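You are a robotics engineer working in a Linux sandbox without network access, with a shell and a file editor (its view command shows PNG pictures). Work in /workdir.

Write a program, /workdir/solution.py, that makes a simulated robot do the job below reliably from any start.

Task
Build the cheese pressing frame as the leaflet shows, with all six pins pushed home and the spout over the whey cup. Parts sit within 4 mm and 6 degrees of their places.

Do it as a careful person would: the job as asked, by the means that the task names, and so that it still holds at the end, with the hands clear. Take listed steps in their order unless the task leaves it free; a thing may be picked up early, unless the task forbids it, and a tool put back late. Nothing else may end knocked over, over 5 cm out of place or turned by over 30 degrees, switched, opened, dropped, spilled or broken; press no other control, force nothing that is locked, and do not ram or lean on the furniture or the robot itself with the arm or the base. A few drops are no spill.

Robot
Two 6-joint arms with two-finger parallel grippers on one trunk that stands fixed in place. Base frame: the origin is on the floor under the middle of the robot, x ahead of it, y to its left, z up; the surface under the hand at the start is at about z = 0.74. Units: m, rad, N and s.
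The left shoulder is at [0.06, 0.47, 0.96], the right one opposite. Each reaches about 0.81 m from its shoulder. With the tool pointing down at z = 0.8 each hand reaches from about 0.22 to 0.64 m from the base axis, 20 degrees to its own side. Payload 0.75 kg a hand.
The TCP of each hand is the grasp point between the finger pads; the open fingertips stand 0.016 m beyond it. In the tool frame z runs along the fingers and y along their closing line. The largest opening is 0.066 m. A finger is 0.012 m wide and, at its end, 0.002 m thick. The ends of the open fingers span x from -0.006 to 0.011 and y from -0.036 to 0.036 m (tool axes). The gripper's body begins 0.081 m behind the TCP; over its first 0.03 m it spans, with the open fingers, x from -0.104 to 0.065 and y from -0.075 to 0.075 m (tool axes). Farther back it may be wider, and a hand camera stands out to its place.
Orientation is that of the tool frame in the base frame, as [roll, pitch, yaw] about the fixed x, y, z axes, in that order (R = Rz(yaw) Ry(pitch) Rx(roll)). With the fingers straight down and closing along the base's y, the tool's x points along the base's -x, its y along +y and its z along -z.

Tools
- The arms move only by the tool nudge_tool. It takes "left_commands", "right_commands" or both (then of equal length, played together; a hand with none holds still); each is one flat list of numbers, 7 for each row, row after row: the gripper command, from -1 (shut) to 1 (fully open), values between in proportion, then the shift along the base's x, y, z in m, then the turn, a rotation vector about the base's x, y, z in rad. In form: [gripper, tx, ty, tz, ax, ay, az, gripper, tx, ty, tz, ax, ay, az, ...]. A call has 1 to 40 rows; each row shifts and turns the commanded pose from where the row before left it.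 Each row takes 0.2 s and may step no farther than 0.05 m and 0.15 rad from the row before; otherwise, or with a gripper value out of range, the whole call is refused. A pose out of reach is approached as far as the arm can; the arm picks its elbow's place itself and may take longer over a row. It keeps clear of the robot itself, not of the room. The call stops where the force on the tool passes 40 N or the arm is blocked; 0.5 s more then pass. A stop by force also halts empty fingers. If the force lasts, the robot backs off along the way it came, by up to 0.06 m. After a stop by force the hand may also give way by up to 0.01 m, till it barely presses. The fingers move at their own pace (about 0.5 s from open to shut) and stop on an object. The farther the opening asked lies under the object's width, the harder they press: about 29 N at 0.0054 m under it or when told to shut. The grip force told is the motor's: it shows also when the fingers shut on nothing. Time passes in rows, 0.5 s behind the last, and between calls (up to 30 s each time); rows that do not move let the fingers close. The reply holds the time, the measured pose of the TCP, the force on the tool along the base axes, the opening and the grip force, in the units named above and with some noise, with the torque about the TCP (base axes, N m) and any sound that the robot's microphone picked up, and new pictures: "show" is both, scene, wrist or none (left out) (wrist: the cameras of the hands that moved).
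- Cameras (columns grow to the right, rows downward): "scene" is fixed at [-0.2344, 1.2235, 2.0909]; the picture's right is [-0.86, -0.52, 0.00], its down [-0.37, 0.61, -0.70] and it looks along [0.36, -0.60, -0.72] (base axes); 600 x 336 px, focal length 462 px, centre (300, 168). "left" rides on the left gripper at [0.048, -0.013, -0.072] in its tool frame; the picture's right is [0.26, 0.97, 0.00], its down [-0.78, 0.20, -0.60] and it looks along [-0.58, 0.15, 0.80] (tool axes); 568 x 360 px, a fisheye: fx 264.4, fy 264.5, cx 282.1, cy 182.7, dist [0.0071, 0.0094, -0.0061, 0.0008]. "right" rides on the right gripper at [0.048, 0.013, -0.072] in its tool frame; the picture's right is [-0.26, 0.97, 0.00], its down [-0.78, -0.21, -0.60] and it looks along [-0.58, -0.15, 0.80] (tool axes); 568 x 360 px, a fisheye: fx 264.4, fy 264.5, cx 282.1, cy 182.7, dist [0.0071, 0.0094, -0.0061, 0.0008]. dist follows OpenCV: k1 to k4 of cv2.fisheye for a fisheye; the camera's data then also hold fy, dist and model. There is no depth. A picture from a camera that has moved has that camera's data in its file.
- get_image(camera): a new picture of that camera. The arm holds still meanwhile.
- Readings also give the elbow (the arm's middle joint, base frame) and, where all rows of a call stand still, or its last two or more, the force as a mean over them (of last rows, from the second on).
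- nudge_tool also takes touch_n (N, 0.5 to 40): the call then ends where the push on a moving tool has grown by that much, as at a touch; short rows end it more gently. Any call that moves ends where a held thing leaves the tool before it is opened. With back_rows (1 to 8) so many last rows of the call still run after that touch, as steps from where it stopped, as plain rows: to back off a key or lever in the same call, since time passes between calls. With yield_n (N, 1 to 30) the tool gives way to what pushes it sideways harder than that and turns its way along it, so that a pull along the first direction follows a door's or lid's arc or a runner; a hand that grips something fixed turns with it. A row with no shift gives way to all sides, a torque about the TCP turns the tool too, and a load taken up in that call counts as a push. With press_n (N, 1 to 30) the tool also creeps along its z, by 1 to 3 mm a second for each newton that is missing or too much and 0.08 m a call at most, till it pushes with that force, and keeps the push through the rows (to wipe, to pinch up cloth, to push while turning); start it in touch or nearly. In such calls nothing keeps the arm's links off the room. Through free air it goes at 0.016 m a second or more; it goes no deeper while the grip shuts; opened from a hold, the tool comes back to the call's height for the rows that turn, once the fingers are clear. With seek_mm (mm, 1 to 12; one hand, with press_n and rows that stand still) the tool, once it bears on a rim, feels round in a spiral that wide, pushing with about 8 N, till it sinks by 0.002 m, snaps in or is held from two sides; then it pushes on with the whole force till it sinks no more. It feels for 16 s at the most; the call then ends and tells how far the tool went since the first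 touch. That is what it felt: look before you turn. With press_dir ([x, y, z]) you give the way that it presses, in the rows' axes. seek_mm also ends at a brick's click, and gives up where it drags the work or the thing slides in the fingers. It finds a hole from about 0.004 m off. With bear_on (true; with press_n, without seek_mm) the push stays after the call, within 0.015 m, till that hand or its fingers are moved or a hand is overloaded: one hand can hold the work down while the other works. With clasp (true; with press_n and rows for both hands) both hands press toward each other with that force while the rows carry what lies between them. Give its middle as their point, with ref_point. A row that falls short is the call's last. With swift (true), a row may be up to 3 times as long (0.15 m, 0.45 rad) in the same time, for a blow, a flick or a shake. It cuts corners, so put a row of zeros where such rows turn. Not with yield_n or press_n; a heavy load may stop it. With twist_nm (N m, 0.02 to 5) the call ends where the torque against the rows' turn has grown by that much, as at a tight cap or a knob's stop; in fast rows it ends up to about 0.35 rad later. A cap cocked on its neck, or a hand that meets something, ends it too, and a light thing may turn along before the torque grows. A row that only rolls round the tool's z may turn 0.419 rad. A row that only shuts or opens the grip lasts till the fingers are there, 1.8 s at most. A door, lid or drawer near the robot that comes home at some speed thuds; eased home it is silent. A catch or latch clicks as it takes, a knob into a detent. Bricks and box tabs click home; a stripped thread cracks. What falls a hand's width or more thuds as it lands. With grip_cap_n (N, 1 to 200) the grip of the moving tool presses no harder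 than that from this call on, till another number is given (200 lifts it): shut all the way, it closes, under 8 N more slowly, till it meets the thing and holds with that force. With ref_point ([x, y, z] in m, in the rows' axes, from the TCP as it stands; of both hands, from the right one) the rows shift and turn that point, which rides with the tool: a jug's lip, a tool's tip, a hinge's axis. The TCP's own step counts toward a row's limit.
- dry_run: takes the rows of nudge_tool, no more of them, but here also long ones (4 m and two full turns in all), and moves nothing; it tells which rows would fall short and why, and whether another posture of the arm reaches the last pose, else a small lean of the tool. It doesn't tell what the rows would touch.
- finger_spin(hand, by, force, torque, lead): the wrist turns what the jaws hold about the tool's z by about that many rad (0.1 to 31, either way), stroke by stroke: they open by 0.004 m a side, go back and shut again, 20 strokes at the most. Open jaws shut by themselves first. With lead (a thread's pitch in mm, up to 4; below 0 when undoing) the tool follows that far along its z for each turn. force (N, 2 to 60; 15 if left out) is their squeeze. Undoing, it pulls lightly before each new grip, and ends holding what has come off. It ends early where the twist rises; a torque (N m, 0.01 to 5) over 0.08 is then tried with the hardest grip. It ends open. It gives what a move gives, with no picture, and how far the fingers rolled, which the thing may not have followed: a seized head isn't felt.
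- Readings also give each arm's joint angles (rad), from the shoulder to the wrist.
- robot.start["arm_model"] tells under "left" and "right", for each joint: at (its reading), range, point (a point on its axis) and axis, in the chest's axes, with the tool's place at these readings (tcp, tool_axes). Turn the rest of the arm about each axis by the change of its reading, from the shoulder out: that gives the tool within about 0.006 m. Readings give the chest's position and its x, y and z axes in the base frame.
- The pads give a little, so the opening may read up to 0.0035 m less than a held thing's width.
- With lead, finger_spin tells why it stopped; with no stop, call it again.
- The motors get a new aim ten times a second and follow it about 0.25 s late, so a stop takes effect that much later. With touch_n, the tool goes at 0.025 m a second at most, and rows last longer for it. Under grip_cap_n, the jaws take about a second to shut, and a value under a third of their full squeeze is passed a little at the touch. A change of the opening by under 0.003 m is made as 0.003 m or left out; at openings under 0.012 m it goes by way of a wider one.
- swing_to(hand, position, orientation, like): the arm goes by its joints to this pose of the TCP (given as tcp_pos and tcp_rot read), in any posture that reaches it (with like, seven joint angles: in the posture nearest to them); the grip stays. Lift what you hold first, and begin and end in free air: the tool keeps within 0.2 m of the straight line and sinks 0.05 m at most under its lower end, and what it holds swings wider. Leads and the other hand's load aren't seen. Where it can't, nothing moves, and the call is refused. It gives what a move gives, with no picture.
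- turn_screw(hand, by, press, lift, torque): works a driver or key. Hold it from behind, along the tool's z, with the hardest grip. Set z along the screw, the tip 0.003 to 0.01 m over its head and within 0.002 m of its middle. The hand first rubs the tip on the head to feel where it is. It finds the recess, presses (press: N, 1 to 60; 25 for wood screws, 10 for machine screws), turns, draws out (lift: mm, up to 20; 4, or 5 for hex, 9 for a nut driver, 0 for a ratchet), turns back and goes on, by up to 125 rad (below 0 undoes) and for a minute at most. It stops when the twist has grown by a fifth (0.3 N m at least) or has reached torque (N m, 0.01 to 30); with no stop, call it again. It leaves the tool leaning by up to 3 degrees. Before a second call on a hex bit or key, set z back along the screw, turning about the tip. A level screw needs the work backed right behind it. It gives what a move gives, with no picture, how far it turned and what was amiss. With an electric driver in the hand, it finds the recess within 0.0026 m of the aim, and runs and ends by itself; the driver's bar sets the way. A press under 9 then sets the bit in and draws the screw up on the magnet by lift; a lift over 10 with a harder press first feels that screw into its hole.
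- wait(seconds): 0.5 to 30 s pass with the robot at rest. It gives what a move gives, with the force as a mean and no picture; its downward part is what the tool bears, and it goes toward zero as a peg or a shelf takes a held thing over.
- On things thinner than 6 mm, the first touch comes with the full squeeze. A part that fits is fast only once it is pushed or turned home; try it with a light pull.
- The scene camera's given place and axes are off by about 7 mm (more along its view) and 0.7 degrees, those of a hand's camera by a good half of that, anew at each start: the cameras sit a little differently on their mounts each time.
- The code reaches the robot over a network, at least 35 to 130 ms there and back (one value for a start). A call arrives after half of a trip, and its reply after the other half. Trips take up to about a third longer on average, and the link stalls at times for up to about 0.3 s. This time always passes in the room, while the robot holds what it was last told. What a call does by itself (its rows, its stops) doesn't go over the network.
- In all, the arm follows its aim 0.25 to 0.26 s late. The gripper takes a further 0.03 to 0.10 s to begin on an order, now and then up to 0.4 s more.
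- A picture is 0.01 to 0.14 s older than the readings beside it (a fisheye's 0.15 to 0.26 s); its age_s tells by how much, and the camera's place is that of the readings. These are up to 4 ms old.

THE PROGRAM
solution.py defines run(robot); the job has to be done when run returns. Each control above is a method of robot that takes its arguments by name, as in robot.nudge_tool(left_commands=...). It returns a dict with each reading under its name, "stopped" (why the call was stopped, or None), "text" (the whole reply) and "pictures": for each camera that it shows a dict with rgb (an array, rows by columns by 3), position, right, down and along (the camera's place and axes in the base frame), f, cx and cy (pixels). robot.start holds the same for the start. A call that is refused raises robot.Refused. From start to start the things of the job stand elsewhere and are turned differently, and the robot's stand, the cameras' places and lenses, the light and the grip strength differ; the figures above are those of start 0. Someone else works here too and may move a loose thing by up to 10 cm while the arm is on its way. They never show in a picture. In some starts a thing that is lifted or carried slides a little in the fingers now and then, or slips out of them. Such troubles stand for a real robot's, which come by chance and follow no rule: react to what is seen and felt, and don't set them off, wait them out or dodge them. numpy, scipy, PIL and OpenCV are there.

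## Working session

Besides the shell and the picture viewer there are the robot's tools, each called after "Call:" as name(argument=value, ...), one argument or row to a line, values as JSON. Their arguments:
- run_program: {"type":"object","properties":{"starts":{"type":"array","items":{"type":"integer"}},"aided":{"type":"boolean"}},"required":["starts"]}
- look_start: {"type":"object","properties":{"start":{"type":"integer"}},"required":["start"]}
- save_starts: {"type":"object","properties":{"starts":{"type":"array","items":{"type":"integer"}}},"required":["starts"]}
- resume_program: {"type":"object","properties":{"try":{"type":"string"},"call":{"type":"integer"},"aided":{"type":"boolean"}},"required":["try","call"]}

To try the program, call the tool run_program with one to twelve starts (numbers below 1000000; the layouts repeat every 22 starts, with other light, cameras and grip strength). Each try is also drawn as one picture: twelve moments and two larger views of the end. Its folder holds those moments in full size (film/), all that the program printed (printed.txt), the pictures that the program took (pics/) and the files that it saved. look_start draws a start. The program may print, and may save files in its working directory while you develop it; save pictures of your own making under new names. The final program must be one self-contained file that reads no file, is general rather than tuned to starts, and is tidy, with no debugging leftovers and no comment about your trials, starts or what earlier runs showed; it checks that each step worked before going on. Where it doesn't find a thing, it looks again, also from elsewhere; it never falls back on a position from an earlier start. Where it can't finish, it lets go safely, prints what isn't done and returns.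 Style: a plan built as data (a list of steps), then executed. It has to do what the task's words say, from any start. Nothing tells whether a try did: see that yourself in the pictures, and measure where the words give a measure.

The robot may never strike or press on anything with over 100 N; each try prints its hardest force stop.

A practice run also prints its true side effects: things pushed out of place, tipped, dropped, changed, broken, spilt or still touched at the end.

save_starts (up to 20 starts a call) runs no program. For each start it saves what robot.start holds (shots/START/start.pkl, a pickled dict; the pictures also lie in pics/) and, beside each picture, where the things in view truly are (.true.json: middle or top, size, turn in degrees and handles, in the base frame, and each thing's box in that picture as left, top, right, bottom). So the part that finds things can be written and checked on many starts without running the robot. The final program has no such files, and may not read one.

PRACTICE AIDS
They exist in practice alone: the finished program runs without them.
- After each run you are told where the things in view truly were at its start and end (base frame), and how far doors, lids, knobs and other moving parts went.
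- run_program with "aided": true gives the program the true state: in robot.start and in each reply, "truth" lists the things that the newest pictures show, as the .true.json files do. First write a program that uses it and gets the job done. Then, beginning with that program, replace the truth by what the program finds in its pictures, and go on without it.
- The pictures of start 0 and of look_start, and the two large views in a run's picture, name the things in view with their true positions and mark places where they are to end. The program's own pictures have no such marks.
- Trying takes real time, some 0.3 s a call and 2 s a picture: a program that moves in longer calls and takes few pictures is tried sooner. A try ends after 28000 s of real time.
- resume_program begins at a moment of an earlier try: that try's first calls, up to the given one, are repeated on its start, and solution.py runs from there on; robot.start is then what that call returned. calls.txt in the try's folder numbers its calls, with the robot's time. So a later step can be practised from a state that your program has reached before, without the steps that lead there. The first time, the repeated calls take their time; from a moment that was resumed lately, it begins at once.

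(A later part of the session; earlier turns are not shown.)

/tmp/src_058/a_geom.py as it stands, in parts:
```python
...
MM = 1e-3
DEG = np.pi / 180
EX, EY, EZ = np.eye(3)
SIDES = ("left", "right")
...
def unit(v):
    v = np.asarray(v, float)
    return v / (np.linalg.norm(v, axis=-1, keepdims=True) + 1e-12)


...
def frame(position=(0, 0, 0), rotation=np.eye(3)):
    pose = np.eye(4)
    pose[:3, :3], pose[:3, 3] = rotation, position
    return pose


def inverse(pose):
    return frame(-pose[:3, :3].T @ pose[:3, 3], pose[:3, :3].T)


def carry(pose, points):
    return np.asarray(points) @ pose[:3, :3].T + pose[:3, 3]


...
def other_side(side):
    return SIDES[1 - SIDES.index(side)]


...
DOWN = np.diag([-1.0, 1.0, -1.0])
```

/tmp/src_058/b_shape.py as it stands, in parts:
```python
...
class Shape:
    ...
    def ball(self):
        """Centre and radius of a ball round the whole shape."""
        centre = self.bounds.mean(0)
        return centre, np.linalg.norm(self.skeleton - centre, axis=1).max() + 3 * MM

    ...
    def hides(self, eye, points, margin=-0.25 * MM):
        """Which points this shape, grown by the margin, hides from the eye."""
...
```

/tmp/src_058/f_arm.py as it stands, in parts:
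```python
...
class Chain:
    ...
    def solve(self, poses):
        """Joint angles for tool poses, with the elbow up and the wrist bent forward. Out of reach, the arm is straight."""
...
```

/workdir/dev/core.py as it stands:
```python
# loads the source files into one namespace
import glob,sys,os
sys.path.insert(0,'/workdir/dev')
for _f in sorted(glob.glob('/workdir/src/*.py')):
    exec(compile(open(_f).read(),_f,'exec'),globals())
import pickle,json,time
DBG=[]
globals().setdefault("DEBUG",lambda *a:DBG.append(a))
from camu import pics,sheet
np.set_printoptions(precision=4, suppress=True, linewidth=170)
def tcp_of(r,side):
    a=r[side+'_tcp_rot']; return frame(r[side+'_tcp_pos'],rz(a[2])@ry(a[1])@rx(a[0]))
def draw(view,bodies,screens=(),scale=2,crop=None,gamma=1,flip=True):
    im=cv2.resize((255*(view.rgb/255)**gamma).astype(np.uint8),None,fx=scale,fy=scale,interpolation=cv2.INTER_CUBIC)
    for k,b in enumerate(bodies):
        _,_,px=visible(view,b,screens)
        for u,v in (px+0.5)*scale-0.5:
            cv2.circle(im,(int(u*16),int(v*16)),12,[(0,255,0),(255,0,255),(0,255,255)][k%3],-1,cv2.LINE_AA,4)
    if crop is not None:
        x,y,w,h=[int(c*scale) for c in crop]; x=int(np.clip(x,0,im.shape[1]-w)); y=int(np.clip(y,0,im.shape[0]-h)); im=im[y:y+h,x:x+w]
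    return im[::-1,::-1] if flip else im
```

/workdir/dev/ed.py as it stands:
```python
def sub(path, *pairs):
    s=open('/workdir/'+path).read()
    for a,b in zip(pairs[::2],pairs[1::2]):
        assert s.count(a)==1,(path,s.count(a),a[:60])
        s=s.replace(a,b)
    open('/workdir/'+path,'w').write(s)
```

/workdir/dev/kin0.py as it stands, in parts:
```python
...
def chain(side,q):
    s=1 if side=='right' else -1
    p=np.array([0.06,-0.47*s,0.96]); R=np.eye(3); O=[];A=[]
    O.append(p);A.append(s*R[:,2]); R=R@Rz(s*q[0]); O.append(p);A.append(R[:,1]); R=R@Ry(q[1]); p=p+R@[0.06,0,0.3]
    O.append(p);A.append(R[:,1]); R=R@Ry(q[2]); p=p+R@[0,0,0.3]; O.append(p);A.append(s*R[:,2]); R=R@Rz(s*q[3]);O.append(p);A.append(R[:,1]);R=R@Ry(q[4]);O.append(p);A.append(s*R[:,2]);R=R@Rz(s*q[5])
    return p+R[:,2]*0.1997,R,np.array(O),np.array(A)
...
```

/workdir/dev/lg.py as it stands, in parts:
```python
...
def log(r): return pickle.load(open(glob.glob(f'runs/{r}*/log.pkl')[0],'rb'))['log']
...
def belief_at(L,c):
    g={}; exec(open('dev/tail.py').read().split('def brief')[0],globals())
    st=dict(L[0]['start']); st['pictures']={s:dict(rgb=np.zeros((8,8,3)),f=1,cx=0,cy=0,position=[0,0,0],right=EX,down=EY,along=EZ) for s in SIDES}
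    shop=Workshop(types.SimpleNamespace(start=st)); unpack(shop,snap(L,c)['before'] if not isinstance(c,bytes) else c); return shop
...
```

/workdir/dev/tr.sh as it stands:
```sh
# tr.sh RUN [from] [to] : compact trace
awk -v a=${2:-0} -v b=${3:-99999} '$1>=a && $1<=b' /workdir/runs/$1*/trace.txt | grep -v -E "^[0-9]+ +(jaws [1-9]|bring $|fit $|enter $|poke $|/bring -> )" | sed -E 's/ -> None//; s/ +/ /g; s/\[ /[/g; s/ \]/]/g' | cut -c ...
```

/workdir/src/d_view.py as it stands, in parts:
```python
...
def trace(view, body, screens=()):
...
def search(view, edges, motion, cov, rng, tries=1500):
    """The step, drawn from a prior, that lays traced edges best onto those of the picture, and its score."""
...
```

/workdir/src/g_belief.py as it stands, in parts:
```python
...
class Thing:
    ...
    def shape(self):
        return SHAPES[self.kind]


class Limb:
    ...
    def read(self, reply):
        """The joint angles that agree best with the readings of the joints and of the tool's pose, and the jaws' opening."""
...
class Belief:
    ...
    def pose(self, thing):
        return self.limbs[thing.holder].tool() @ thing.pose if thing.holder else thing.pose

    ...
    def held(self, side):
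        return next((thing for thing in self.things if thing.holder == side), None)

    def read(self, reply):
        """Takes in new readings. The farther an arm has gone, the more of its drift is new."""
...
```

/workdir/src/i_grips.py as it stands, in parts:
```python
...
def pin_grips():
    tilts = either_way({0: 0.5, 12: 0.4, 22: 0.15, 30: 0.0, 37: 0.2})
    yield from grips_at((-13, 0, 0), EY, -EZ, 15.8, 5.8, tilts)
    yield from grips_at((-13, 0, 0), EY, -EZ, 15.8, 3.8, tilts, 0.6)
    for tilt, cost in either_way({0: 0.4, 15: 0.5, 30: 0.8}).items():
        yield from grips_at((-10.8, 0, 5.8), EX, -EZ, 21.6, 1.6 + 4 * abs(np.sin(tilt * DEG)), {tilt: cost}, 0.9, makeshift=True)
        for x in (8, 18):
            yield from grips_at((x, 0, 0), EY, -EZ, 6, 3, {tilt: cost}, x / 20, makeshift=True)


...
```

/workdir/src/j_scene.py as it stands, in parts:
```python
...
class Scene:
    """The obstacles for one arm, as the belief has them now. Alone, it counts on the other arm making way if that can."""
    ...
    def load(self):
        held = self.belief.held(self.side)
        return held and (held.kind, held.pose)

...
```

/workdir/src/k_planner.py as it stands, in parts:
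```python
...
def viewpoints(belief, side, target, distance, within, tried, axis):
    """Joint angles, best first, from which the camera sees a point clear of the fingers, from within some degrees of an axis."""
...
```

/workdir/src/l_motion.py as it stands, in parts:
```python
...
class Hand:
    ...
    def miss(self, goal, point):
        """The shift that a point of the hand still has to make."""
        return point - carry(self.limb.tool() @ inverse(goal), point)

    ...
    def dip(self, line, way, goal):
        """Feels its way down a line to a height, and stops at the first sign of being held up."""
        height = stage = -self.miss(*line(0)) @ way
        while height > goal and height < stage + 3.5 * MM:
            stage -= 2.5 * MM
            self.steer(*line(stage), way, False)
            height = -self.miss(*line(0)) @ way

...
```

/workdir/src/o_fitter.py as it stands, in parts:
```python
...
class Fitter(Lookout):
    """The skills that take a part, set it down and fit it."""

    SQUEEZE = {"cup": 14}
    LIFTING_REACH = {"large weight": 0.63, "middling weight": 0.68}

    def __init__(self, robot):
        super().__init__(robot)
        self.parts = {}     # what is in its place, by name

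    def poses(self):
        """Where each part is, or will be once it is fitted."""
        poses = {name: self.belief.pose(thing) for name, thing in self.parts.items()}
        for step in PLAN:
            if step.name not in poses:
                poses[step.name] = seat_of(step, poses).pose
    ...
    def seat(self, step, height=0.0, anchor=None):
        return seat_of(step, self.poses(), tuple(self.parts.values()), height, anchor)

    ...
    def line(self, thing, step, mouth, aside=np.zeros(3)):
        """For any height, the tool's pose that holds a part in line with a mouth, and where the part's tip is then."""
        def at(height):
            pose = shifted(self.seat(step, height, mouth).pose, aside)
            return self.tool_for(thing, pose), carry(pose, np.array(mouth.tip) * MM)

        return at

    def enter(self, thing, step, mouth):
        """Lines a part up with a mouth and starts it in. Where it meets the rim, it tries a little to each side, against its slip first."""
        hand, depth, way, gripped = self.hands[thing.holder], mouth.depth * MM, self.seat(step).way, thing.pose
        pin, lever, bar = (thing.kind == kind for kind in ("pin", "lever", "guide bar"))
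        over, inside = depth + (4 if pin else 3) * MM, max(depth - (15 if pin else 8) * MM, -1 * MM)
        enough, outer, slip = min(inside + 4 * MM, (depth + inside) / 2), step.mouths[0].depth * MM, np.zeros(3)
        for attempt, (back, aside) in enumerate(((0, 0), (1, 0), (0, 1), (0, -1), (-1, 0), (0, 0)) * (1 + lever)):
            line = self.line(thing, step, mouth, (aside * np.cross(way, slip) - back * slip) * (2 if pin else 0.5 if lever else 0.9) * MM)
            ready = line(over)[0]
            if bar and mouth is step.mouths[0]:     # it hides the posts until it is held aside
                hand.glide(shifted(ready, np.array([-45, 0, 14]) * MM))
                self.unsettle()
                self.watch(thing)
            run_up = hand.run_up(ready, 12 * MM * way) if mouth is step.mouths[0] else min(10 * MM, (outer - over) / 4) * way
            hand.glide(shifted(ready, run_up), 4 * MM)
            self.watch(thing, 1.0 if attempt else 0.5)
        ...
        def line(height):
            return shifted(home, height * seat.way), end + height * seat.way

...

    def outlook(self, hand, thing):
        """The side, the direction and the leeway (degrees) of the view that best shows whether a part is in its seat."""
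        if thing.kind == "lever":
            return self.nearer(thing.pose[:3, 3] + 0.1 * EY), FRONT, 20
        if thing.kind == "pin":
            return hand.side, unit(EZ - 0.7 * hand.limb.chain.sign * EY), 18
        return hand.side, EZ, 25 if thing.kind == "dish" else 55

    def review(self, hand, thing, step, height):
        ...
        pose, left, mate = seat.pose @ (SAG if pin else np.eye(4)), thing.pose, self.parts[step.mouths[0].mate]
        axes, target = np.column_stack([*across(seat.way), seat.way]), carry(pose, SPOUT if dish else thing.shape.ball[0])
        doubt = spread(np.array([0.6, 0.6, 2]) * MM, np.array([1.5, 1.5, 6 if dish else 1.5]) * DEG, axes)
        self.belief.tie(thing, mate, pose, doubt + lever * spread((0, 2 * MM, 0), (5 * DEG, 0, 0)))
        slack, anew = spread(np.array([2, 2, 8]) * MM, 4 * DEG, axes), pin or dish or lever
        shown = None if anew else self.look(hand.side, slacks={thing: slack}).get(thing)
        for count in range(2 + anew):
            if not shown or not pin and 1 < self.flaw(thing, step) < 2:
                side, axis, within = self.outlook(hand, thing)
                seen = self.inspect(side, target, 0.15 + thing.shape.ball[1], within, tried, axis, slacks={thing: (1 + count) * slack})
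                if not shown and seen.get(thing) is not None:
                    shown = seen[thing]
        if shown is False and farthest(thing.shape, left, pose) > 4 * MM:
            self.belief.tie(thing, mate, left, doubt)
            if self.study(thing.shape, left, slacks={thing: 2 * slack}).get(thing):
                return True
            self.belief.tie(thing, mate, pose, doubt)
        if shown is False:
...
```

```bash
cd /workdir && bash dev/tr.sh 065_start63 660 752 | cut -c1-220
```

```text
660 travel_to err[0.6 0.8 1.5 -0.1 -0.4 0.4]
661 look l 7 held:True dtool [-0.5 1. 0.2] dheld [-0.5 0. 0.7 -0.1 -0.3 -0.]
662 glide err[0.3 0.5 0.9 0. -0.2 0.]
663 look l 8 held:True dtool [-0.1 0.2 0.2] dheld [0.1 0. -0.5 -0.1 0.6 -0.1]
664 steer err[-1. -0.4 0.7 -0.8 -0.4 -0.1]
665 steer err[-0.7 -0.9 0.3 -1. -0.7 -0.2]
666 steer err[0.4 0.4 1.3 -1.2 -0.9 0.1]
667 steer err[0.2 0.2 -0.6 -1.2 -0.9 0.1]
667 dip 
668 steer err[-0.4 -0.2 0.5 -1.2 -0.9 0.2]
669 steer err[-0.6 -0. -0.2 -1.2 -0.9 0.2]
670 steer err[-1. 0.2 -1.1 -1.2 -0.9 0.1]
671 look l 7 held:True dtool [0.3 0.4 0.] dheld [-0.3 0. 0.5 0.1 -0.5 0.1]
672 glide err[-0.1 0.4 -1.9 -0.1 0.2 0.4]
673 look l 7 held:True dtool [-0.2 -0.1 -0.3] dheld [0.1 0. -0.2 0.1 0.1 0.1]
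674 steer err[0.1 -0.6 0.6 -0.1 0.2 0.4]
675 steer err[0.6 0.3 0.3 -0.1 0.2 0.3]
676 steer err[0.6 -0.4 -0.3 0. 0.4 0.3]
677 steer err[0.4 -0.3 0.4 0.1 0.4 0.3]
677 dip 
678 steer err[0.7 -0.2 0.9 0. 0.3 0.3]
679 steer err[0.9 -1. 1.5 -0.2 0.2 0.3]
680 steer err[0.8 -1. 3. -0.3 0.1 0.3]
681 steer err[1. -1.2 5.1 -0.6 -0.3 0.3]
682 look l 8 held:True dtool [-0.3 0.3 0.3] dheld [-0. 0.1 0.1 0.1 -0.2 0.1]
684 glide err[-0.7 -0.4 -1. 0.2 -0.1 -0.4]
685 look l 7 held:True dtool [0.2 0.2 -0.2] dheld [-0. -0.1 -0.5 0.3 0.4 -0.]
686 steer err[-0. -0.4 2.3 -0.2 -0.4 -0.1]
687 steer err[-0. -0.4 1.6 -0.2 -0.4 -0.2]
688 steer err[0.1 1. -0.9 -0.1 -0.4 -0.1]
689 steer err[-0. 0.3 -0.8 -0.1 -0.5 -0.1]
689 dip 
690 steer err[-0. 0.3 3.2 -0.1 -0.5 -0.1]
691 steer err[0.8 -0.5 4.2 -0.4 -0.8 -0.2]
692 look l 7 held:True dtool [-0.1 -0.2 -0.2] dheld [0.2 0. 0.1 -0.1 -0.2 -0.]
694 glide err[0.3 -0.2 1.1 -0.2 -0.1 -0.]
695 look l 7 held:True dtool [0. 0.1 -0.2] dheld [0.1 0. 0.2 -0. -0.2 0.]
696 steer err[-0. -0.2 1. 0.1 -0. -0.2]
697 steer err[-0.2 0.3 0.1 0.2 0.1 -0.2]
698 steer err[0. -0.4 0.6 0.1 0. -0.2]
698 dip 
699 steer err[-0.1 -0.2 -0.4 0.1 -0. -0.2]
700 steer err[0.5 -0.8 0.5 -0.1 -0.2 -0.2]
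701 steer err[1.3 -1.5 2.6 -0.3 -0.5 -0.2]
702 steer err[2.2 -2.1 4.8 -0.7 -0.9 -0.2]
703 look l 8 held:True dtool [-0.9 0.4 0.7] dheld [-0. 0. -0.9 -0. 0.5 0.1]
705 glide err[0.6 -0.5 -1.7 -0. -0. 0.2]
706 look l 7 held:True dtool [0.4 -0. -0.3] dheld [-0.2 0.1 1. -0. -0.8 0.]
707 steer err[0.1 -0.4 1.3 0.9 0.1 -0.2]
708 steer err[-0. -0.5 2. 1. 0.2 -0.2]
709 steer err[0.2 -0.6 0.4 1. 0.3 -0.5]
709 dip 
710 steer err[1. -0.4 2.5 0.9 0.2 -0.6]
711 steer err[0.9 -0.2 1.7 0.9 0.1 -0.5]
712 steer err[1.5 -0.2 4.1 0.7 -0.2 -0.5]
713 look l 8 held:True dtool [-0.2 0. -0.2] dheld [0.5 0. -0.1 0.1 0.6 0.1]
715 glide err[0.3 0.4 0.7 -0.2 -0.1 -0.4]
716 look l 7 held:True dtool [0.3 -0.1 0.1] dheld [0.1 0. 0. 0. -0.1 0.]
717 steer err[-0.2 0.3 1.3 -0.5 -0.4 -0.2]
718 steer err[0.6 -0.4 0.8 -0.6 -0.6 -0.2]
719 steer err[-0.6 0.5 -1.1 -0.5 -0.4 -0.2]
719 dip 
720 steer err[0. -0.1 0.2 -0.7 -0.7 -0.1]
721 steer err[0.9 -0.2 1.8 -0.8 -1.1 -0.1]
722 steer err[0.9 -0.3 3.8 -1.1 -1.4 -0.2]
723 steer err[2.2 -1.5 5.9 -1.6 -2.1 -0.2]
724 look l 8 held:True dtool [-1.7 0.4 0.1] dheld [-0.5 0. -0. -0.1 -0.9 0.]
726 glide err[0.3 -0.5 -1.6 0.2 0.1 -0.]
727 look l 7 held:True dtool [0.4 0.1 -0.2] dheld [-0.1 -0. -0.1 0. 0.1 -0.]
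728 steer err[0.1 -0.5 1.4 0.1 0. -0.]
729 steer err[0.4 -0.4 1.2 0.1 0. -0.]
730 steer err[0.1 0.2 0.1 0.2 0.2 0.1]
730 dip 
731 steer err[0.5 0.1 -1.1 0. 0.1 0.2]
732 steer err[0.6 -0. 1.2 -0. 0. 0.2]
733 steer err[0.8 -0.1 3.4 -0.4 -0.4 0.2]
734 steer err[1.8 -1.3 5.6 -0.8 -1. 0.2]
735 look l 8 held:True dtool [-1.1 0.3 0.2] dheld [0. 0. -0.2 -0.1 -0.1 0.]
737 glide err[-0.3 0.5 -1.5 0.2 0.3 -0.4]
738 look l 7 held:True dtool [0.5 0.3 0.1] dheld [-0. 0. 0.2 -0. -0.2 -0.]
739 steer err[-0. -0.2 1.1 0.5 0.5 0.2]
740 steer err[1.1 -0.7 0.3 0.6 0.5 0.2]
741 steer err[1. -0.9 1.6 0.6 0.5 0.3]
742 steer err[0.2 -0.5 0.6 0.7 0.7 0.3]
742 dip 
743 steer err[-0.2 0.2 1.5 0.6 0.8 0.4]
744 steer err[-0.2 0.1 0.5 0.6 0.7 0.4]
745 steer err[-0.4 0.5 0.6 0.5 0.7 0.5]
746 steer err[-0.2 0.5 -0.3 0.5 0.6 0.5]
747 look l 8 held:True dtool [-0. 0.2 0.1] dheld [1.2 0. -0.6 0.1 2.1 0.]
748 push 1.5N err[-0.6 0.2 2.5 0. -0. 0.1]
748 slide -1.0m -> 1.4m 
750 look l 8 held:True dtool [0.7 1. -0.3] dheld [2.5 0.2 -5. 0. 8.1 0.3]
752 glide err[-1. -0.3 1.5 -0.1 -0.1 0.2]
```

```bash
cd /workdir && ls runs | tail -25 | tr '\n' ' '; echo; cat > dev/levstat.py <<'E'
import glob,re,sys
for d in sorted(glob.glob('/workdir/runs/0[56]*/trace.txt')):
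    T=open(d).read().split('\n'); on=False; out=[]; cur=None
    for l in T:
        if '==== STEP' in l or 'RECHECK' in l: on='STEP lever' in l
        if not on: continue
        if re.match(r'\d+\s+enter',l): out.append('\n   enter'); cur=None
        if re.match(r'\d+\s+dip',l): cur=[]; out.append(cur); cur.append(l.split()[0])
        elif 'steer' in l and cur is not None:
            v=re.search(r'err\[(.*?)\]',l).group(1).split(); cur.append(f'{float(v[0]):+.1f}/{float(v[2]):.0f}')
        else: cur=None
    if out: print(d.split('/')[-2],*[o if isinstance(o,str) else '\n      '+' '.join(o) for o in out])
E
python dev/levstat.py
```

```text
043_start68 044_start68 045_start67 046_start89 047_start89 048_start89 049_start89 050_start50 051_start60 051_start90 052_start60 053_start60 054_start60 055_start60 056_start60 057_start60 058_start60 059_start60 060_start60 061_start60 062_start60 063_start82 064_start70 065_start62 065_start63 
050_start50 
   enter 
      621 +1.2/0 +1.3/2 +1.7/2 +2.0/3 
      632 +0.2/1 +0.1/0 +0.7/3 +1.0/4 -0.1/1 
   enter 
      644 -0.4/-0 +0.4/0 +0.7/0
051_start60 
   enter 
      814 -0.1/0 -0.2/-0 +0.0/1 
   enter 
      823 +0.1/-1 +0.4/1 +1.5/3 +1.8/5 
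      834 -0.1/1 +0.1/0 +0.0/1 -0.2/0
051_start90 
   enter 
      657 +0.5/1 +0.9/3 +1.7/3 +1.9/4 +1.4/2 
      669 +0.1/-2 +0.1/0 +0.7/1 -0.1/-1 
   enter 
      680 +0.6/1 -0.3/1 +0.4/1 +0.8/1
063_start82 
   enter 
      628 +0.2/1 -0.6/-0 -0.0/-1 
   enter 
      638 -0.4/-0 +0.2/0 +1.0/2 +1.2/4 
      649 +0.1/0 +0.0/0 +0.3/2 +0.9/4 
      660 +0.1/-0 -0.1/-0 +0.1/-0 +0.7/1
064_start70 
   enter 
      564 +0.9/3 +1.3/4 +1.7/5 
      576 -1.1/4 -1.1/2 -0.5/4 
      586 -0.1/-0 -0.3/0 +0.0/1 
   enter 
      596 +1.4/1 +1.8/4 +2.0/6 
      606 -1.1/-2 -0.9/1 -0.5/2 -0.2/4 
      617 -1.4/-1 -0.4/2 -0.7/-2
065_start62 
   enter 
      631 -0.1/-1 +1.1/-0 +0.3/1 
   enter 
      640 +0.0/-0 +0.6/0 +0.2/0 -0.3/-1
065_start63 
   enter 
      667 -0.4/0 -0.6/-0 -1.0/-1 
   enter 
      677 +0.7/1 +0.9/2 +0.8/3 +1.0/5 
      689 -0.0/3 +0.8/4 
      698 -0.1/-0 +0.5/0 +1.3/3 +2.2/5 
      709 +1.0/2 +0.9/2 +1.5/4 
      719 +0.0/0 +0.9/2 +0.9/4 +2.2/6 
      730 +0.5/-1 +0.6/1 +0.8/3 +1.8/6 
      742 -0.2/2 -0.2/0 -0.4/1 -0.2/-0
```

```bash
cd /workdir && python - <<'E'
import sys; sys.path.insert(0,'dev')
from ed import sub
sub('src/i_grips.py', "21.6, 1.6 + 4 * abs(np.sin(tilt * DEG)), {tilt: cost}, 0.9,", "21.6, 2 + 4 * abs(np.sin(tilt * DEG)), {tilt: cost}, 1.2,")
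sub('src/l_motion.py', """        height = stage = -self.miss(*line(0)) @ way
        while height > goal and height < stage + 3.5 * MM:
""", """        start = height = stage = -self.miss(*line(0)) @ way
        while height > goal and (height < stage + 3.5 * MM or stage > start - 6 * MM):
""")
sub('src/o_fitter.py', """        for attempt, (back, aside) in enumerate(((0, 0), (1, 0), (0, 1), (0, -1), (-1, 0), (0, 0)) * (1 + lever)):
""", """        for attempt, (back, aside) in enumerate(self.SLOT_SEARCH if lever else self.HOLE_SEARCH):
""",
"""    LIFTING_REACH = {"large weight": 0.63, "middling weight": 0.68}
""", """    LIFTING_REACH = {"large weight": 0.63, "middling weight": 0.68}
    HOLE_SEARCH = [(0, 0), (1, 0), (0, 1), (0, -1), (-1, 0), (0, 0)]
    SLOT_SEARCH = [(back, 0) for back in (0, 1, 0, 1, -1, 2, 0, 1, -2, 3, 0, -1)]
""",
"""    def outlook(self, hand, thing):
        \"\"\"The side, the direction and the leeway (degrees) of the view that best shows whether a part is in its seat.\"\"\"
""", """    def outlook(self, side, thing):
        \"\"\"The side, the direction and the leeway (degrees) of the view that best shows whether a part is in its seat.\"\"\"
""",
"""            return hand.side, unit(EZ - 0.7 * hand.limb.chain.sign * EY), 18
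        return hand.side, EZ, 25 if thing.kind == "dish" else 55
""", """            return side, unit(EZ - 0.7 * self.belief.limbs[side].chain.sign * EY), 18
        return side, EZ, 25 if thing.kind == "dish" else 55
""",
"""                side, axis, within = self.outlook(hand, thing)
""", """                change = pin and count == 1 and not self.belief.held(other_side(hand.side))
                side, axis, within = self.outlook(other_side(hand.side) if change else hand.side, thing)
""")
E
grep -n "outlook" src/*.py dev/*.py | head; bash dev/tr.sh 065_start63 | sed -n '/RECHECK/,$p' | grep -v -E "steer|push|glide" | cut -c1-150
```

```text
src/o_fitter.py:315:    def outlook(self, side, thing):
src/o_fitter.py:338:                side, axis, within = self.outlook(other_side(hand.side) if change else hand.side, thing)
1076 ==== RECHECK
1079 look l 18 dtool [-0.8 1.2 0.3]
1079 review -> True off[-1.4 0.2 -0.2] rot[-0.5 -3.1 -0.3] h1.5
1081 look l 19 dtool [0.4 1. -0.6]
1081 review -> True off[-3.7 -0.6 0.1] rot[-0. -1.3 1.] h3.7
1082 jaws 0.0m 0.0
1084 travel_to err[-0.9 0.3 -3.1 0.4 0.1 -0.1]
1085 look l 16 dtool [-0.2 0.5 -0.5]
1095 /poke -> left 
1098 look l 17 dtool [-0.2 1.2 -0.7]
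1098 review -> True off[-1.7 -0.4 0.2] rot[-0. -2.1 1.] h1.8
1100 look l 17 dtool [0.4 0.4 -0.6]
1100 review -> True off[-0.4 0.5 -0.5] rot[0. -2.5 -0.2] h0.4
1102 look l 12 dtool [-0.9 1.3 0.4]
1102 review -> True off[-0.9 -0.3 0.3] rot[-0. -2.3 0.7] h0.9
1104 look l 14 dtool [0.7 0.8 -0.4]
1104 review -> True off[-2. -0.1 0.1] rot[0. -2.2 0.2] h2.0
1105 jaws 0.0m 0.0
1108 travel_to err[-0.1 -0.4 1.2 -0.2 0.2 -0.]
1109 look l 8 dtool [0.4 0.8 0.]
1119 /poke -> left 
1123 look l 6 dtool [0.3 0.3 0.1]
1123 review -> True off[-1.2 -0.2 0.] rot[-0. -1.9 0.9] h1.2
1123 review off[-1. -0. -0.1] rot[0. -2.5 0.] h1.0
1124 jaws 0.0m 0.0
1127 travel_to err[-0. -0.4 0.3 0. -0.1 0.1]
1128 look l 5 dtool [0.2 0.7 -0.1]
1138 /poke -> left 
1138 review off[-1. -0. -0.1] rot[0. -2.5 0.] h1.0
```

```bash
cd /workdir && cat src/k_planner.py
```

```text
# ---------------------------------------------------------------- choosing arms, grips, spots and viewpoints

@dataclass
class Berth:
    """Where a part is taken or left: its pose there, the way out, how far that runs in its mates, and the mates."""
    pose: np.ndarray
    way: np.ndarray = field(default_factory=EZ.copy)
    depth: float = 0.0
    mates: tuple = ()


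@dataclass
class Hold:
    """How an arm serves a berth: the grip, the symmetry that the part is turned by, and the opening of the jaws."""
    cost: float
    side: str
    grip: Grip
    symmetry: np.ndarray
    gap: float


@dataclass
class Move:
    """The next move of a part: the hold that picks it up, and the spot for it if it cannot go straight to its seat."""
    cost: float
    thing: Thing
    pick: Hold
    spot: Berth = None


BACK_OFF = 60 * MM      # the open hand comes and goes this far along its fingers
STAND_OFF = 25 * MM     # a part is brought this near to its mates by a free route
RELAY_COST = 1.6        # of setting a part down and taking it anew; an easy hold costs nothing
POOR = 4.5
NO_MOVE = Move(np.inf, None, None)
EYE = np.array([48, 0, -72]) * MM   # the camera, in the tool's frame
SPOUT = np.array([-76, 0, 28]) * MM
KNOB_END = np.array([-21.5, 0, -2]) * MM
SAG = frame([0, 0, -0.5 * MM], ry(-2.5 * DEG))      # of a pin in its hole, under the weight of its knob
FRONT = unit(np.array([-1, 0, 0.6]))


@functools.cache
def usable_grips(kind):
    """The grips in which the part stays clear of the palm. Those that hide its leading end or its spout from the camera cost more."""
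    palm, grips = hand_skin()[0][~hand_skin()[1].any(1)], []
    for grip in GRIPS[kind][0]:
        if SHAPES[kind].distance(carry(grip.tool, palm)).min() > 5 * MM:
            end = carry(inverse(grip.tool), {"pin": (0.04, 0, 0), "dish": SPOUT}.get(kind, (0, 0, 0)))
            hidden = end[0] > EYE[0] and kind not in ("lever", "guide bar") or kind == "dish" and abs(end[1]) < 0.05
            grips.append(replace(grip, cost=grip.cost + 0.5 * hidden))
    return grips


def stations(tools, berth):
    """Tool poses on the way of the open hand to the part, and on the way of the part out of the berth."""
    backs, outs = np.array([0, 0.2, 0.5, 1]) * BACK_OFF, np.linspace(0, berth.depth + STAND_OFF, 4)[1:]
    poses = np.repeat(tools[:, None], len(backs) + len(outs), 1)
    poses[:, :len(backs), :3, 3] -= backs[:, None] * tools[:, None, :3, 2]
    poses[:, len(backs):, :3, 3] += outs[:, None] * berth.way
    return poses, len(backs)


def strains(limb, tools):
    joints = limb.chain.solve(tools).reshape(tools.shape[:-2] + (6,))
    return limb.chain.strain(joints - limb.offsets), joints


def right_way_up(kind, pose):
    """The symmetries that leave a part, as it lies, with that side up for which its grips are made."""
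    ups = (pose @ GRIPS[kind][1])[:, 2, :3] @ (-EY if abs(pose[2, 2]) < 0.5 else EZ)
    return GRIPS[kind][1][ups > ups.max() - 0.02]


def opening_for(width, spare=8 * MM):
    return np.clip(width + spare, 13 * MM, MAX_GAP)


def holds(scene, kind, berth, grips, taking):
    """The best hold for each of these grips that can serve the berth."""
    if not grips:
        return {}
    symmetries = GRIPS[kind][1] if berth.mates else right_way_up(kind, berth.pose)
    in_part = np.array([grip.tool for grip in grips])
    which, turned = (grid.ravel() for grid in np.indices((len(grips), len(symmetries))))
    poses, opened = stations(berth.pose @ symmetries[turned] @ in_part[which], berth)
    strain, joints = strains(scene.limb, poses)
    cost = strain.max(1)
    if kind == "pin" and not berth.mates:
        cost += 2 * np.abs((berth.pose @ symmetries[turned])[:, 2, 1])
    keep = np.flatnonzero(cost < 2.5)
    if not len(keep):
        return {}
    if berth.mates:
        cost += 2 * strain[:, [0, -1]].max(1)
    which, turned, joints, cost = which[keep], turned[keep], joints[keep], cost[keep]
    widths = np.array([grips[k].width for k in which])
    sunk = 6 * MM if scene.belief.held(scene.side) and not (taking or berth.mates) else 0.8 * MM    # a part may be let go just above the table

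    def crowding(rows, gaps):
        table, rest = (room.reshape(rows.shape[:2]).min(1) for room in scene.room(rows.reshape(-1, 6), np.repeat(gaps, rows.shape[1])))
        return np.where((table > -sunk) & (rest > -1.2 * MM), 1.2 * np.clip(1 - rest / (8 * MM), 0, 2) ** 2, np.inf)

    cost = cost + crowding(joints[:, opened:], widths) / 2
    best = {}
    for spare, extra in ((20 * MM, 0.0), (11 * MM, 0.3), (6 * MM, 0.9)) if taking else ((8 * MM, 0.0),):
        gaps = opening_for(widths, spare)
        total = cost + crowding(joints[:, :opened], gaps) + extra
        for k in np.flatnonzero(np.isfinite(total)):
            grip = grips[which[k]]
            if grip not in best or total[k] < best[grip].cost:
                best[grip] = Hold(total[k], scene.side, grip, symmetries[turned[k]], gaps[k])
    return best


def free_spots(belief, thing, count):
    """Random poses in which the part would lie on the bare table clear of all others, and the room round each."""
    table, kind = belief.table, KINDS[thing.kind]
    free = table.top.copy()
    for body in table.fixtures + [Body(other.shape, other.pose) for other in belief.things
                                  if other is not thing and not other.lost and not other.holder]:
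        rows, columns = table.cells(carry(body.pose, body.shape.skeleton))
        cv2.fillConvexPoly(free, cv2.convexHull(np.column_stack([columns, rows]).astype(np.int32)), 0)
    room = cv2.distanceTransform(free, cv2.DIST_L2, 5) * table.CELL
    cells = table.grid[(room > 20 * MM) & (table.grid[..., 0] < 0.7)]
    poses = np.tile(np.eye(4), (count, 1, 1))
    poses[:, :3, :3], poses[:, :3, 3] = rz(belief.rng.uniform(-np.pi, np.pi, count)), cells[belief.rng.integers(len(cells), size=count)]
    poses = poses @ kind.resting
    room = room[table.cells(part_skin(kind.name)[:60] @ poses[:, :3, :3].transpose(0, 2, 1) + poses[:, None, :3, 3])].min(1)
    return poses[room > 11 * MM], room[room > 11 * MM]


def reach_costs(belief, kind, poses, others):
    """For each pose on the table a lower bound on the cost of serving it, with the holds at the move's other end."""
    best = np.full(len(poses), np.inf)
    for side, other in others.items():
        grips = sorted(other, key=lambda grip: grip.cost + other[grip].cost)[:40]
        if grips:
            limb = belief.limbs[side]
            near = np.flatnonzero(np.linalg.norm((poses[:, :3, 3] - limb.chain.shoulder)[:, :2], axis=1) < 0.72)
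            in_part = right_way_up(kind, poses[0])[::1 + (kind not in ("pin", "guide bar")), None] @ np.array([grip.tool for grip in grips])
            costs = strains(limb, poses[near, None, None] @ in_part)[0] + [grip.cost + other[grip].cost for grip in grips]
            best[near] = np.minimum(best[near], costs.min((1, 2), initial=np.inf))
    return best


def cost_of(move):
    return move.cost


def steadying_grips():
    """The grips that sit squarely on the lever and keep the hand to the right of the plunger."""
    return [grip for grip in usable_grips("lever") if abs(grip.tool[2, 1]) < 0.01 and carry(grip.tool, hand_skin()[0])[:, 1].max() < -5 * MM]


def easiest(served):
    """The best of the holds of both arms, or None."""
    return min((hold for side in served for hold in served[side].values()), key=lambda hold: hold.grip.cost + hold.cost, default=None)


def cheapest(first, second):
    """The cost of the best pair of holds with the same arm and grip, and the first of that pair."""
    pairs = [(grip.cost + hold.cost + second[side][grip].cost, hold)
             for side in first for grip, hold in first[side].items() if grip in second.get(side, ())]
    return min(pairs, key=lambda pair: pair[0], default=(np.inf, None))


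class Planner:
    """Works out moves for one part. Things may be thought away, and ghosts (pairs of a side and a body) there once it is fitted."""

    def __init__(self, belief, thing, without=(), ghosts=(), berth=None):
        self.belief, self.thing, self.kind, self.berth = belief, thing, thing.kind, berth or Berth(thing.pose)
        self.scenes = {side: Scene(belief, side, (thing, *without), True, [body for whose, body in ghosts if whose == side])
                       for side in SIDES if belief.held(side) in (None, thing)}
        self.now = Planner(belief, thing, without, (), berth) if ghosts else self

    def serve(self, berth, taking, among=None):
        return {side: holds(scene, self.kind, berth, list(among.get(side, ())) if among else usable_grips(self.kind), taking)
                for side, scene in self.scenes.items()}

    def picks(self):
        if self.thing.holder:
            grip = replace(self.thing.grip, tool=inverse(self.thing.pose), cost=0.0)
            return {self.thing.holder: {grip: Hold(0.0, self.thing.holder, grip, np.eye(4), grip.width)}}
        served = self.serve(self.berth, True)
        for miss in self.thing.misses:
            for grip, hold in served.get(miss.side, {}).items():
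                hold.cost += 0.3 * (grip.width == miss.grip.width) + 0.4 * (grip is miss.grip)
        return served

    def ease(self):
        """The cost of the easiest pick."""
        hold = easiest(self.picks)
        return hold.grip.cost + hold.cost if hold else np.inf

    def fittings(self, seat):
        """The holds that can bring the part into a seat. There are none while a loose thing lies in its way."""
        scene = next(iter(self.scenes.values()))
        swept = carry(seat.pose, part_skin(self.kind)) + np.linspace(0, seat.depth + STAND_OFF, 8)[:, None, None] * seat.way
        if scene.distances(swept, [body for thing, body in scene.things.items() if thing not in seat.mates]).min() < 1.5 * MM:
            return {}
        grips = {side: usable_grips(self.kind) + list(self.picks.get(side, ())) * bool(self.thing.holder) for side in SIDES}
        return self.serve(seat, False, {side: [grip for grip in grips[side] if not grip.makeshift] for side in SIDES})

    def direct(self, fittings):
        cost, pick = cheapest(self.picks, fittings)
        return Move(cost, self.thing, pick)

    def relay(self, fittings=None, dislike=lambda places: 0):
        """The best move to a spot on the table, from which the part can then be fitted (if fittings are given)."""
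        best = NO_MOVE
        for enough in (RELAY_COST + 1.5, POOR, POOR + 1):
            best = self.better_relay(best, fittings, dislike)
            if best.cost < enough:
                break
        return best

    def pass_on(self, side):
        """A move that at least brings the part well into the reach of an arm, or nearer to it."""
        def beyond(places):
            return np.maximum(np.linalg.norm((places - self.belief.limbs[side].chain.shoulder)[..., :2], axis=-1) - 0.63, 0)

        now = beyond(carry(self.belief.pose(self.thing) @ inverse(KINDS[self.kind].resting), np.zeros(3)))
        move = self.relay(None, lambda places: np.where(beyond(places) > max(now - 0.015, 0), np.inf, 25 * beyond(places)))
        return replace(move, cost=move.cost + 2 * RELAY_COST)

    def better_relay(self, best, fittings, dislike):
        """Draws a new set of spots, and tries the most promising ones."""
        poses, room = free_spots(self.belief, self.thing, 12000)
        within, picks = np.ones(len(poses), bool), self.now.picks
        for served in filter(None, (picks, fittings)):
            shoulders = np.reshape([self.belief.limbs[side].chain.shoulder[:2] for side in served if served[side]], (-1, 2))
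            within &= (np.linalg.norm(poses[:, None, :2, 3] - shoulders, axis=2) < 0.7).any(1)
        plain = RELAY_COST + 0.6 * np.clip(1 - room / (45 * MM), 0, 1) ** 2 + dislike(poses[:, :3, 3])
        within = np.flatnonzero(within & (plain < best.cost))[:900]
        if not len(within):
            return best
        poses, plain = poses[within], plain[within]
        bounds = plain + reach_costs(self.belief, self.kind, poses, picks)
        if fittings:
            bounds += reach_costs(self.belief, self.kind, poses, fittings)
        for tried, k in enumerate(np.argsort(bounds)[:40]):
            if bounds[k] + 0.03 * tried >= best.cost:
                break
            spot = Berth(poses[k])
            cost, pick = cheapest(picks, self.now.serve(spot, False, picks))
            if fittings and np.isfinite(cost):
                cost += cheapest(self.serve(spot, True, fittings), fittings)[0]
            if cost + plain[k] < best.cost:
                best = Move(cost + plain[k], self.thing, pick, spot)
        return best


def prod(belief, pin, end, seat, run):
    """The arm and tool pose with which the shut fingertips best meet the end of a pin, coming some way along its axis."""
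    tilt, swing, flip = (grid.ravel() * DEG for grid in np.meshgrid([15, 22, 30, 38, 46, 55], [-30, -15, 0, 15, 30], [0, 180]))
    tools = np.tile(np.eye(4), (len(tilt), 1, 1))
    tools[:, :3, :3] = rz(swing) @ ry(-tilt) @ DOWN @ rz(flip)
    corners = np.column_stack([np.where(flip, 8.1, -1.6), 0 * flip, 0 * flip + 16]) * MM
    tools[:, :3, 3] = end - np.einsum("nij,nj->ni", tools[:, :3, :3], corners)
    poses = np.array([[tool, shifted(tool, run * seat.way), backed(shifted(tool, 10 * MM * seat.way), 40 * MM)] for tool in tools])
    best = (np.inf, None, None)
    for side in SIDES:
        if not belief.held(side):
            strain, joints = strains(belief.limbs[side], poses)
            room = np.minimum(*Scene(belief, side, (pin,), True).room(joints.reshape(-1, 6), 0.0)).reshape(strain.shape).min(1)
            cost = (strain.max(1) + np.where(room > 0, 1.2 * np.clip(1 - room / (8 * MM), 0, 1) ** 2, np.inf) + np.abs(tilt - 30 * DEG)
                    + np.abs(swing) + 0.3 * np.linalg.norm(joints[:, 0] - belief.limbs[side].joints, axis=1))
            if cost.min() < best[0]:
                best = cost.min(), side, tools[cost.argmin()]
    return best[1:]


def viewpoints(belief, side, target, distance, within, tried, axis):
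    """Joint angles, best first, from which the camera sees a point clear of the fingers, from within some degrees of an axis."""
    limb, scene = belief.limbs[side], Scene(belief, side)
    sight = unit(limb.mount[:3, :3] @ [0, -0.36, 1])
    yaw, pitch, roll, far = (grid.ravel() for grid in np.meshgrid(
        np.arange(-180, 180, 15) * DEG, np.arange(-70, 51, 10) * DEG, np.array([-20, 0, 20]) * DEG, [0.85, 1, 1.2]))
    tools = np.tile(np.eye(4), (len(yaw), 1, 1))
    tools[:, :3, :3] = rz(yaw) @ ry(pitch) @ rx(roll) @ DOWN
    rays = tools[:, :3, :3] @ sight
    eyes = target - rays * distance * far[:, None]
    tools[:, :3, 3] = eyes - tools[:, :3, :3] @ limb.mount[:3, 3]
    strain, joints = strains(limb, tools)
    cost = (strain + 0.2 * np.linalg.norm(joints - limb.joints, axis=1) + 1.5 * np.abs(np.log(far)) + 0.5 * np.abs(roll)
            + 4 * np.maximum(np.arccos(np.clip(-rays @ axis, -1, 1)) - within * DEG, 0))
    for eye in tried:
        cost += 2 * np.exp(-np.linalg.norm(eyes - eye, axis=1) / (0.35 * distance))
    order = np.argsort(cost)[:200]
    order = order[np.isfinite(cost[order])]
    if not len(order):
        return []
    room = np.minimum(*scene.room(joints[order], MAX_GAP, scene.load()))
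    cost = np.where(room > 15 * MM, cost[order], np.inf)
    for body in list(scene.things.values()) + scene.fixtures + scene.other:
        into = inverse(body.pose)
        if body.shape.distance(carry(into, [target]))[0] > 12 * MM:
            cost += 2 * body.shape.hides(carry(into, target), carry(into, eyes[order]), 4 * MM)
    return [joints[order[k]] for k in np.argsort(cost)[:4] if np.isfinite(cost[k])]
```

```bash
cd /workdir && cat > dev/vp1.py <<'E'
from lg import *
for r in sys.argv[1:]:
    d=pickle.load(open(glob.glob(f'runs/{r}*/log.pkl')[0],'rb')); c=sorted(d['ck'])[-2]; shop=belief_at(d['log'],d['ck'][c]); b=shop.belief
    for name in ('right socket pin','right bar pin','left socket pin'):
        t=shop.parts[name]; target=carry(t.pose,t.shape.ball[0]); out=[]
        for side in SIDES:
            o=other_side(side); keep=b.limbs[o].joints
            b.limbs[o].joints=b.limbs[o].chain.solve(frame([0.28, -0.5 * b.limbs[o].chain.sign, 1.02], DOWN))[0]
            for fx in (0,0.5,0.9):
                axis=unit(EZ-0.7*b.limbs[side].chain.sign*EY-fx*EX)
                V=viewpoints(b,side,target,0.15+t.shape.ball[1],18,(),axis)
                s=''
                if V:
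                    eye=(b.limbs[side].chain.pose(V[0])@b.limbs[side].mount)[:3,3]; s=str(np.round(unit(eye-target),2))
                    s+=' hid'*any(body.shape.hides(carry(inverse(body.pose),target+[-0.012,0,0]),carry(inverse(body.pose),eye[None]),1*MM)[0] for th,body in Scene(b,side).things.items() if th is not t and th.kind!='base')
                out.append(f'{side[0]}{fx}:{len(V)}{s}')
            b.limbs[o].joints=keep
        print(r,name,*out)
E
cd dev && python vp1.py 065_start63 065_start62 064_start70 050_start50 051_start90
```

```text
065_start63 right socket pin l0:0 l0.5:4[-0.4  0.2  0.9] l0.9:4[-0.8  0.3  0.5] r0:4[ 0.2 -0.6  0.8] r0.5:4[-0.3 -0.3  0.9] r0.9:4[-0.8 -0.4  0.6]
065_start63 right bar pin l0:4[-0.2  0.6  0.8] l0.5:4[-0.6  0.5  0.7] l0.9:4[-0.8  0.3  0.6] r0:4[-0.3 -0.5  0.8] r0.5:4[-0.4 -0.3  0.8] r0.9:4[-0.8 -0.4  0.6]
065_start63 left socket pin l0:4[0.2 0.4 0.9] hid l0.5:4[-0.1  0.6  0.8] l0.9:4[-0.8  0.2  0.6] r0:4[-0.3 -0.4  0.8] r0.5:4[-0.3 -0.4  0.8] r0.9:4[-0.7 -0.6  0.4]
065_start62 right socket pin l0:0 l0.5:4[-0.4  0.2  0.9] l0.9:4[-0.8  0.2  0.6] r0:4[ 0.2 -0.6  0.8] r0.5:4[-0.1 -0.6  0.8] r0.9:4[-0.8 -0.3  0.6]
065_start62 right bar pin l0:4[-0.4  0.5  0.8] l0.5:4[-0.4  0.6  0.7] l0.9:4[-0.4  0.6  0.7] r0:4[ 0.1 -0.4  0.9] r0.5:4[-0.6 -0.5  0.7] r0.9:4[-0.8 -0.2  0.6]
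065_start62 left socket pin l0:4[0.2 0.5 0.8] hid l0.5:4[-0.4  0.5  0.8] l0.9:4[-0.4  0.5  0.8] r0:4[-0.3 -0.4  0.8] r0.5:4[-0.6 -0.5  0.6] r0.9:4[-0.7 -0.6  0.4]
064_start70 right socket pin l0:4[-0.2  0.4  0.9] l0.5:4[-0.3  0.3  0.9] l0.9:4[-0.8  0.3  0.6] r0:4[-0.1 -0.6  0.8] r0.5:4[-0.1 -0.6  0.8] r0.9:4[-0.8 -0.2  0.6]
064_start70 right bar pin l0:4[-0.2  0.8  0.6] l0.5:4[-0.4  0.3  0.8] l0.9:4[-0.8  0.3  0.6] r0:4[-0.3 -0.5  0.8] r0.5:4[-0.5 -0.3  0.8] r0.9:4[-0.6 -0.3  0.7]
064_start70 left socket pin l0:4[-0.3  0.7  0.7] l0.5:4[-0.4  0.5  0.8] l0.9:4[-0.4  0.5  0.8] r0:4[-0.2 -0.4  0.9] r0.5:4[-0.3 -0.3  0.9] r0.9:4[-0.7 -0.3  0.7]
050_start50 right socket pin l0:4[-0.2  0.4  0.9] l0.5:4[-0.4  0.2  0.9] l0.9:4[-0.5  0.2  0.8] r0:3[-0.1 -0.6  0.8] r0.5:4[-0.6 -0.5  0.7] r0.9:4[-0.5 -0.2  0.8]
050_start50 right bar pin l0:4[-0.3  0.7  0.7] l0.5:4[-0.3  0.3  0.9] l0.9:4[-0.5  0.2  0.8] r0:4[-0.3 -0.5  0.8] r0.5:4[-0.3 -0.5  0.8] r0.9:4[-0.8 -0.3  0.6]
050_start50 left socket pin l0:4[0.1 0.7 0.7] l0.5:4[-0.3  0.7  0.7] l0.9:4[-0.4  0.6  0.7] r0:4[-0.2 -0.5  0.8] r0.5:4[-0.4 -0.3  0.8] r0.9:4[-0.6 -0.5  0.6]
051_start90 right socket pin l0:0 l0.5:4[-0.4  0.2  0.9] l0.9:4[-0.5  0.2  0.8] r0:4[ 0.  -0.6  0.8] r0.5:4[-0.4 -0.3  0.8] r0.9:4[-0.8 -0.3  0.6]
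051_start90 right bar pin l0:4[-0.4  0.5  0.8] l0.5:4[-0.4  0.3  0.8] l0.9:4[-0.5  0.2  0.8] r0:4[-0.4 -0.5  0.8] r0.5:4[-0.5 -0.4  0.8] r0.9:4[-0.6 -0.5  0.6]
051_start90 left socket pin l0:4[-0.2  0.6  0.8] l0.5:4[-0.4  0.5  0.8] l0.9:4[-0.4  0.5  0.8] r0:4[-0.6 -0.7  0.3] r0.5:4[-0.6 -0.7  0.3] r0.9:4[-0.7 -0.6  0.2]
```

```bash
cd /workdir && python - <<'E'
import sys; sys.path.insert(0,'dev')
from ed import sub
sub('src/o_fitter.py',
"""    def outlook(self, side, thing):
        \"\"\"The side, the direction and the leeway (degrees) of the view that best shows whether a part is in its seat.\"\"\"
""","""    def outlook(self, hand, thing, count):
        \"\"\"The side, the direction and the leeway (degrees) of the view that best shows whether a part is in its seat, after so many others.\"\"\"
""",
"""            return side, unit(EZ - 0.7 * self.belief.limbs[side].chain.sign * EY), 18
        return side, EZ, 25 if thing.kind == "dish" else 55
""","""            return hand.side, unit(EZ - 0.7 * hand.limb.chain.sign * EY - 0.45 * count * EX), 18
        return hand.side, EZ, 25 if thing.kind == "dish" else 55
""",
"""                change = pin and count == 1 and not self.belief.held(other_side(hand.side))
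                side, axis, within = self.outlook(other_side(hand.side) if change else hand.side, thing)
""","""                side, axis, within = self.outlook(hand, thing, count)
""")
E
python dev/build.py
```

```text
(no output)
```

Call:
run_program(
  starts=[104],
)

```text
start 104: the program ran to its end; ended at 1847 s after 1001 calls; force stops 0; side effects: none; picture: runs/066_start104/film.png
truly, at the start (base frame, m): tall post middle [0.621, 0.54, 0.753], turned 80.0 degrees; short post middle [0.506, 0.423, 0.753], turned 66.0 degrees; spouted dish middle [0.575, -0.033, 0.754], turned 0.0 degrees; baby cheese mould middle [0.677, -0.286, 0.77], turned 79.0 degrees; blue follower middle [0.294, 0.148, 0.755], turned 179.0 degrees; guide bar middle [0.663, 0.286, 0.749], turned 92.0 degrees; forked plunger middle [0.29, 0.566, 0.75], turned -109.0 degrees; press lever middle [0.594, 0.201, 0.751], turned -85.0 degrees; weight peg middle [0.462, -0.214, 0.78], turned -88.0 degrees; knobbed pin middle [0.294, 0.232, 0.748], turned 21.0 degrees; knobbed pin middle [0.313, 0.3, 0.748], turned -120.0 degrees; knobbed pin middle [0.464, -0.032, 0.748], turned -157.0 degrees; knobbed pin middle [0.338, -0.285, 0.748], turned 124.0 degrees; knobbed pin middle [0.473, -0.276, 0.748], turned 71.0 degrees; knobbed pin middle [0.606, -0.212, 0.748], turned -75.0 degrees; large iron weight middle [0.683, -0.105, 0.748], turned 3.0 degrees
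truly, at the end (base frame, m): tall post middle [0.48, 0.283, 0.859], turned 90.0 degrees; short post middle [0.48, 0.114, 0.838], turned 90.0 degrees; spouted dish middle [0.463, 0.2, 0.775], turned -90.0 degrees; baby cheese mould middle [0.482, 0.2, 0.794], turned 125.0 degrees; blue follower middle [0.483, 0.201, 0.821], turned 119.0 degrees; guide bar middle [0.48, 0.197, 0.885], turned -90.0 degrees; forked plunger middle [0.48, 0.196, 0.895], turned 90.0 degrees; press lever middle [0.48, 0.162, 0.937], turned -90.0 degrees; weight peg middle [0.479, 0.043, 0.967], turned -125.0 degrees; knobbed pin middle [0.471, 0.284, 0.783], turned -90.0 degrees; knobbed pin middle [0.478, 0.282, 0.903], turned -90.0 degrees; knobbed pin middle [0.477, 0.113, 0.902], turned -92.0 degrees; knobbed pin middle [0.477, 0.28, 0.943], turned -88.0 degrees; knobbed pin middle [0.472, 0.115, 0.782], turned -88.0 degrees; knobbed pin middle [0.478, 0.196, 0.939], turned -89.0 degrees; large iron weight middle [0.479, 0.043, 0.954], turned -17.0 degrees
dish: the jaws have not caught the dish
calls 1001 pics 224 real 1817 s, in calls 1679 s; shortpost@44 tallpost@80 rightsock@112 leftsocke@151 cup@197 dish@227 dish@250 dish@264 mould@296 mould@321 follower@353 guidebar@382 guidebar@405 rightbarp@455 leftbarpi@507 plunger@555 lever@586 pivotpin@631 pivotpin@654 pivotpin@674 plungerpi@715 plungerpi@738 peg@772 largeweig@802 largeweig@818 largeweig@835 middlingw@867 smallweig@901 recheck@932
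```

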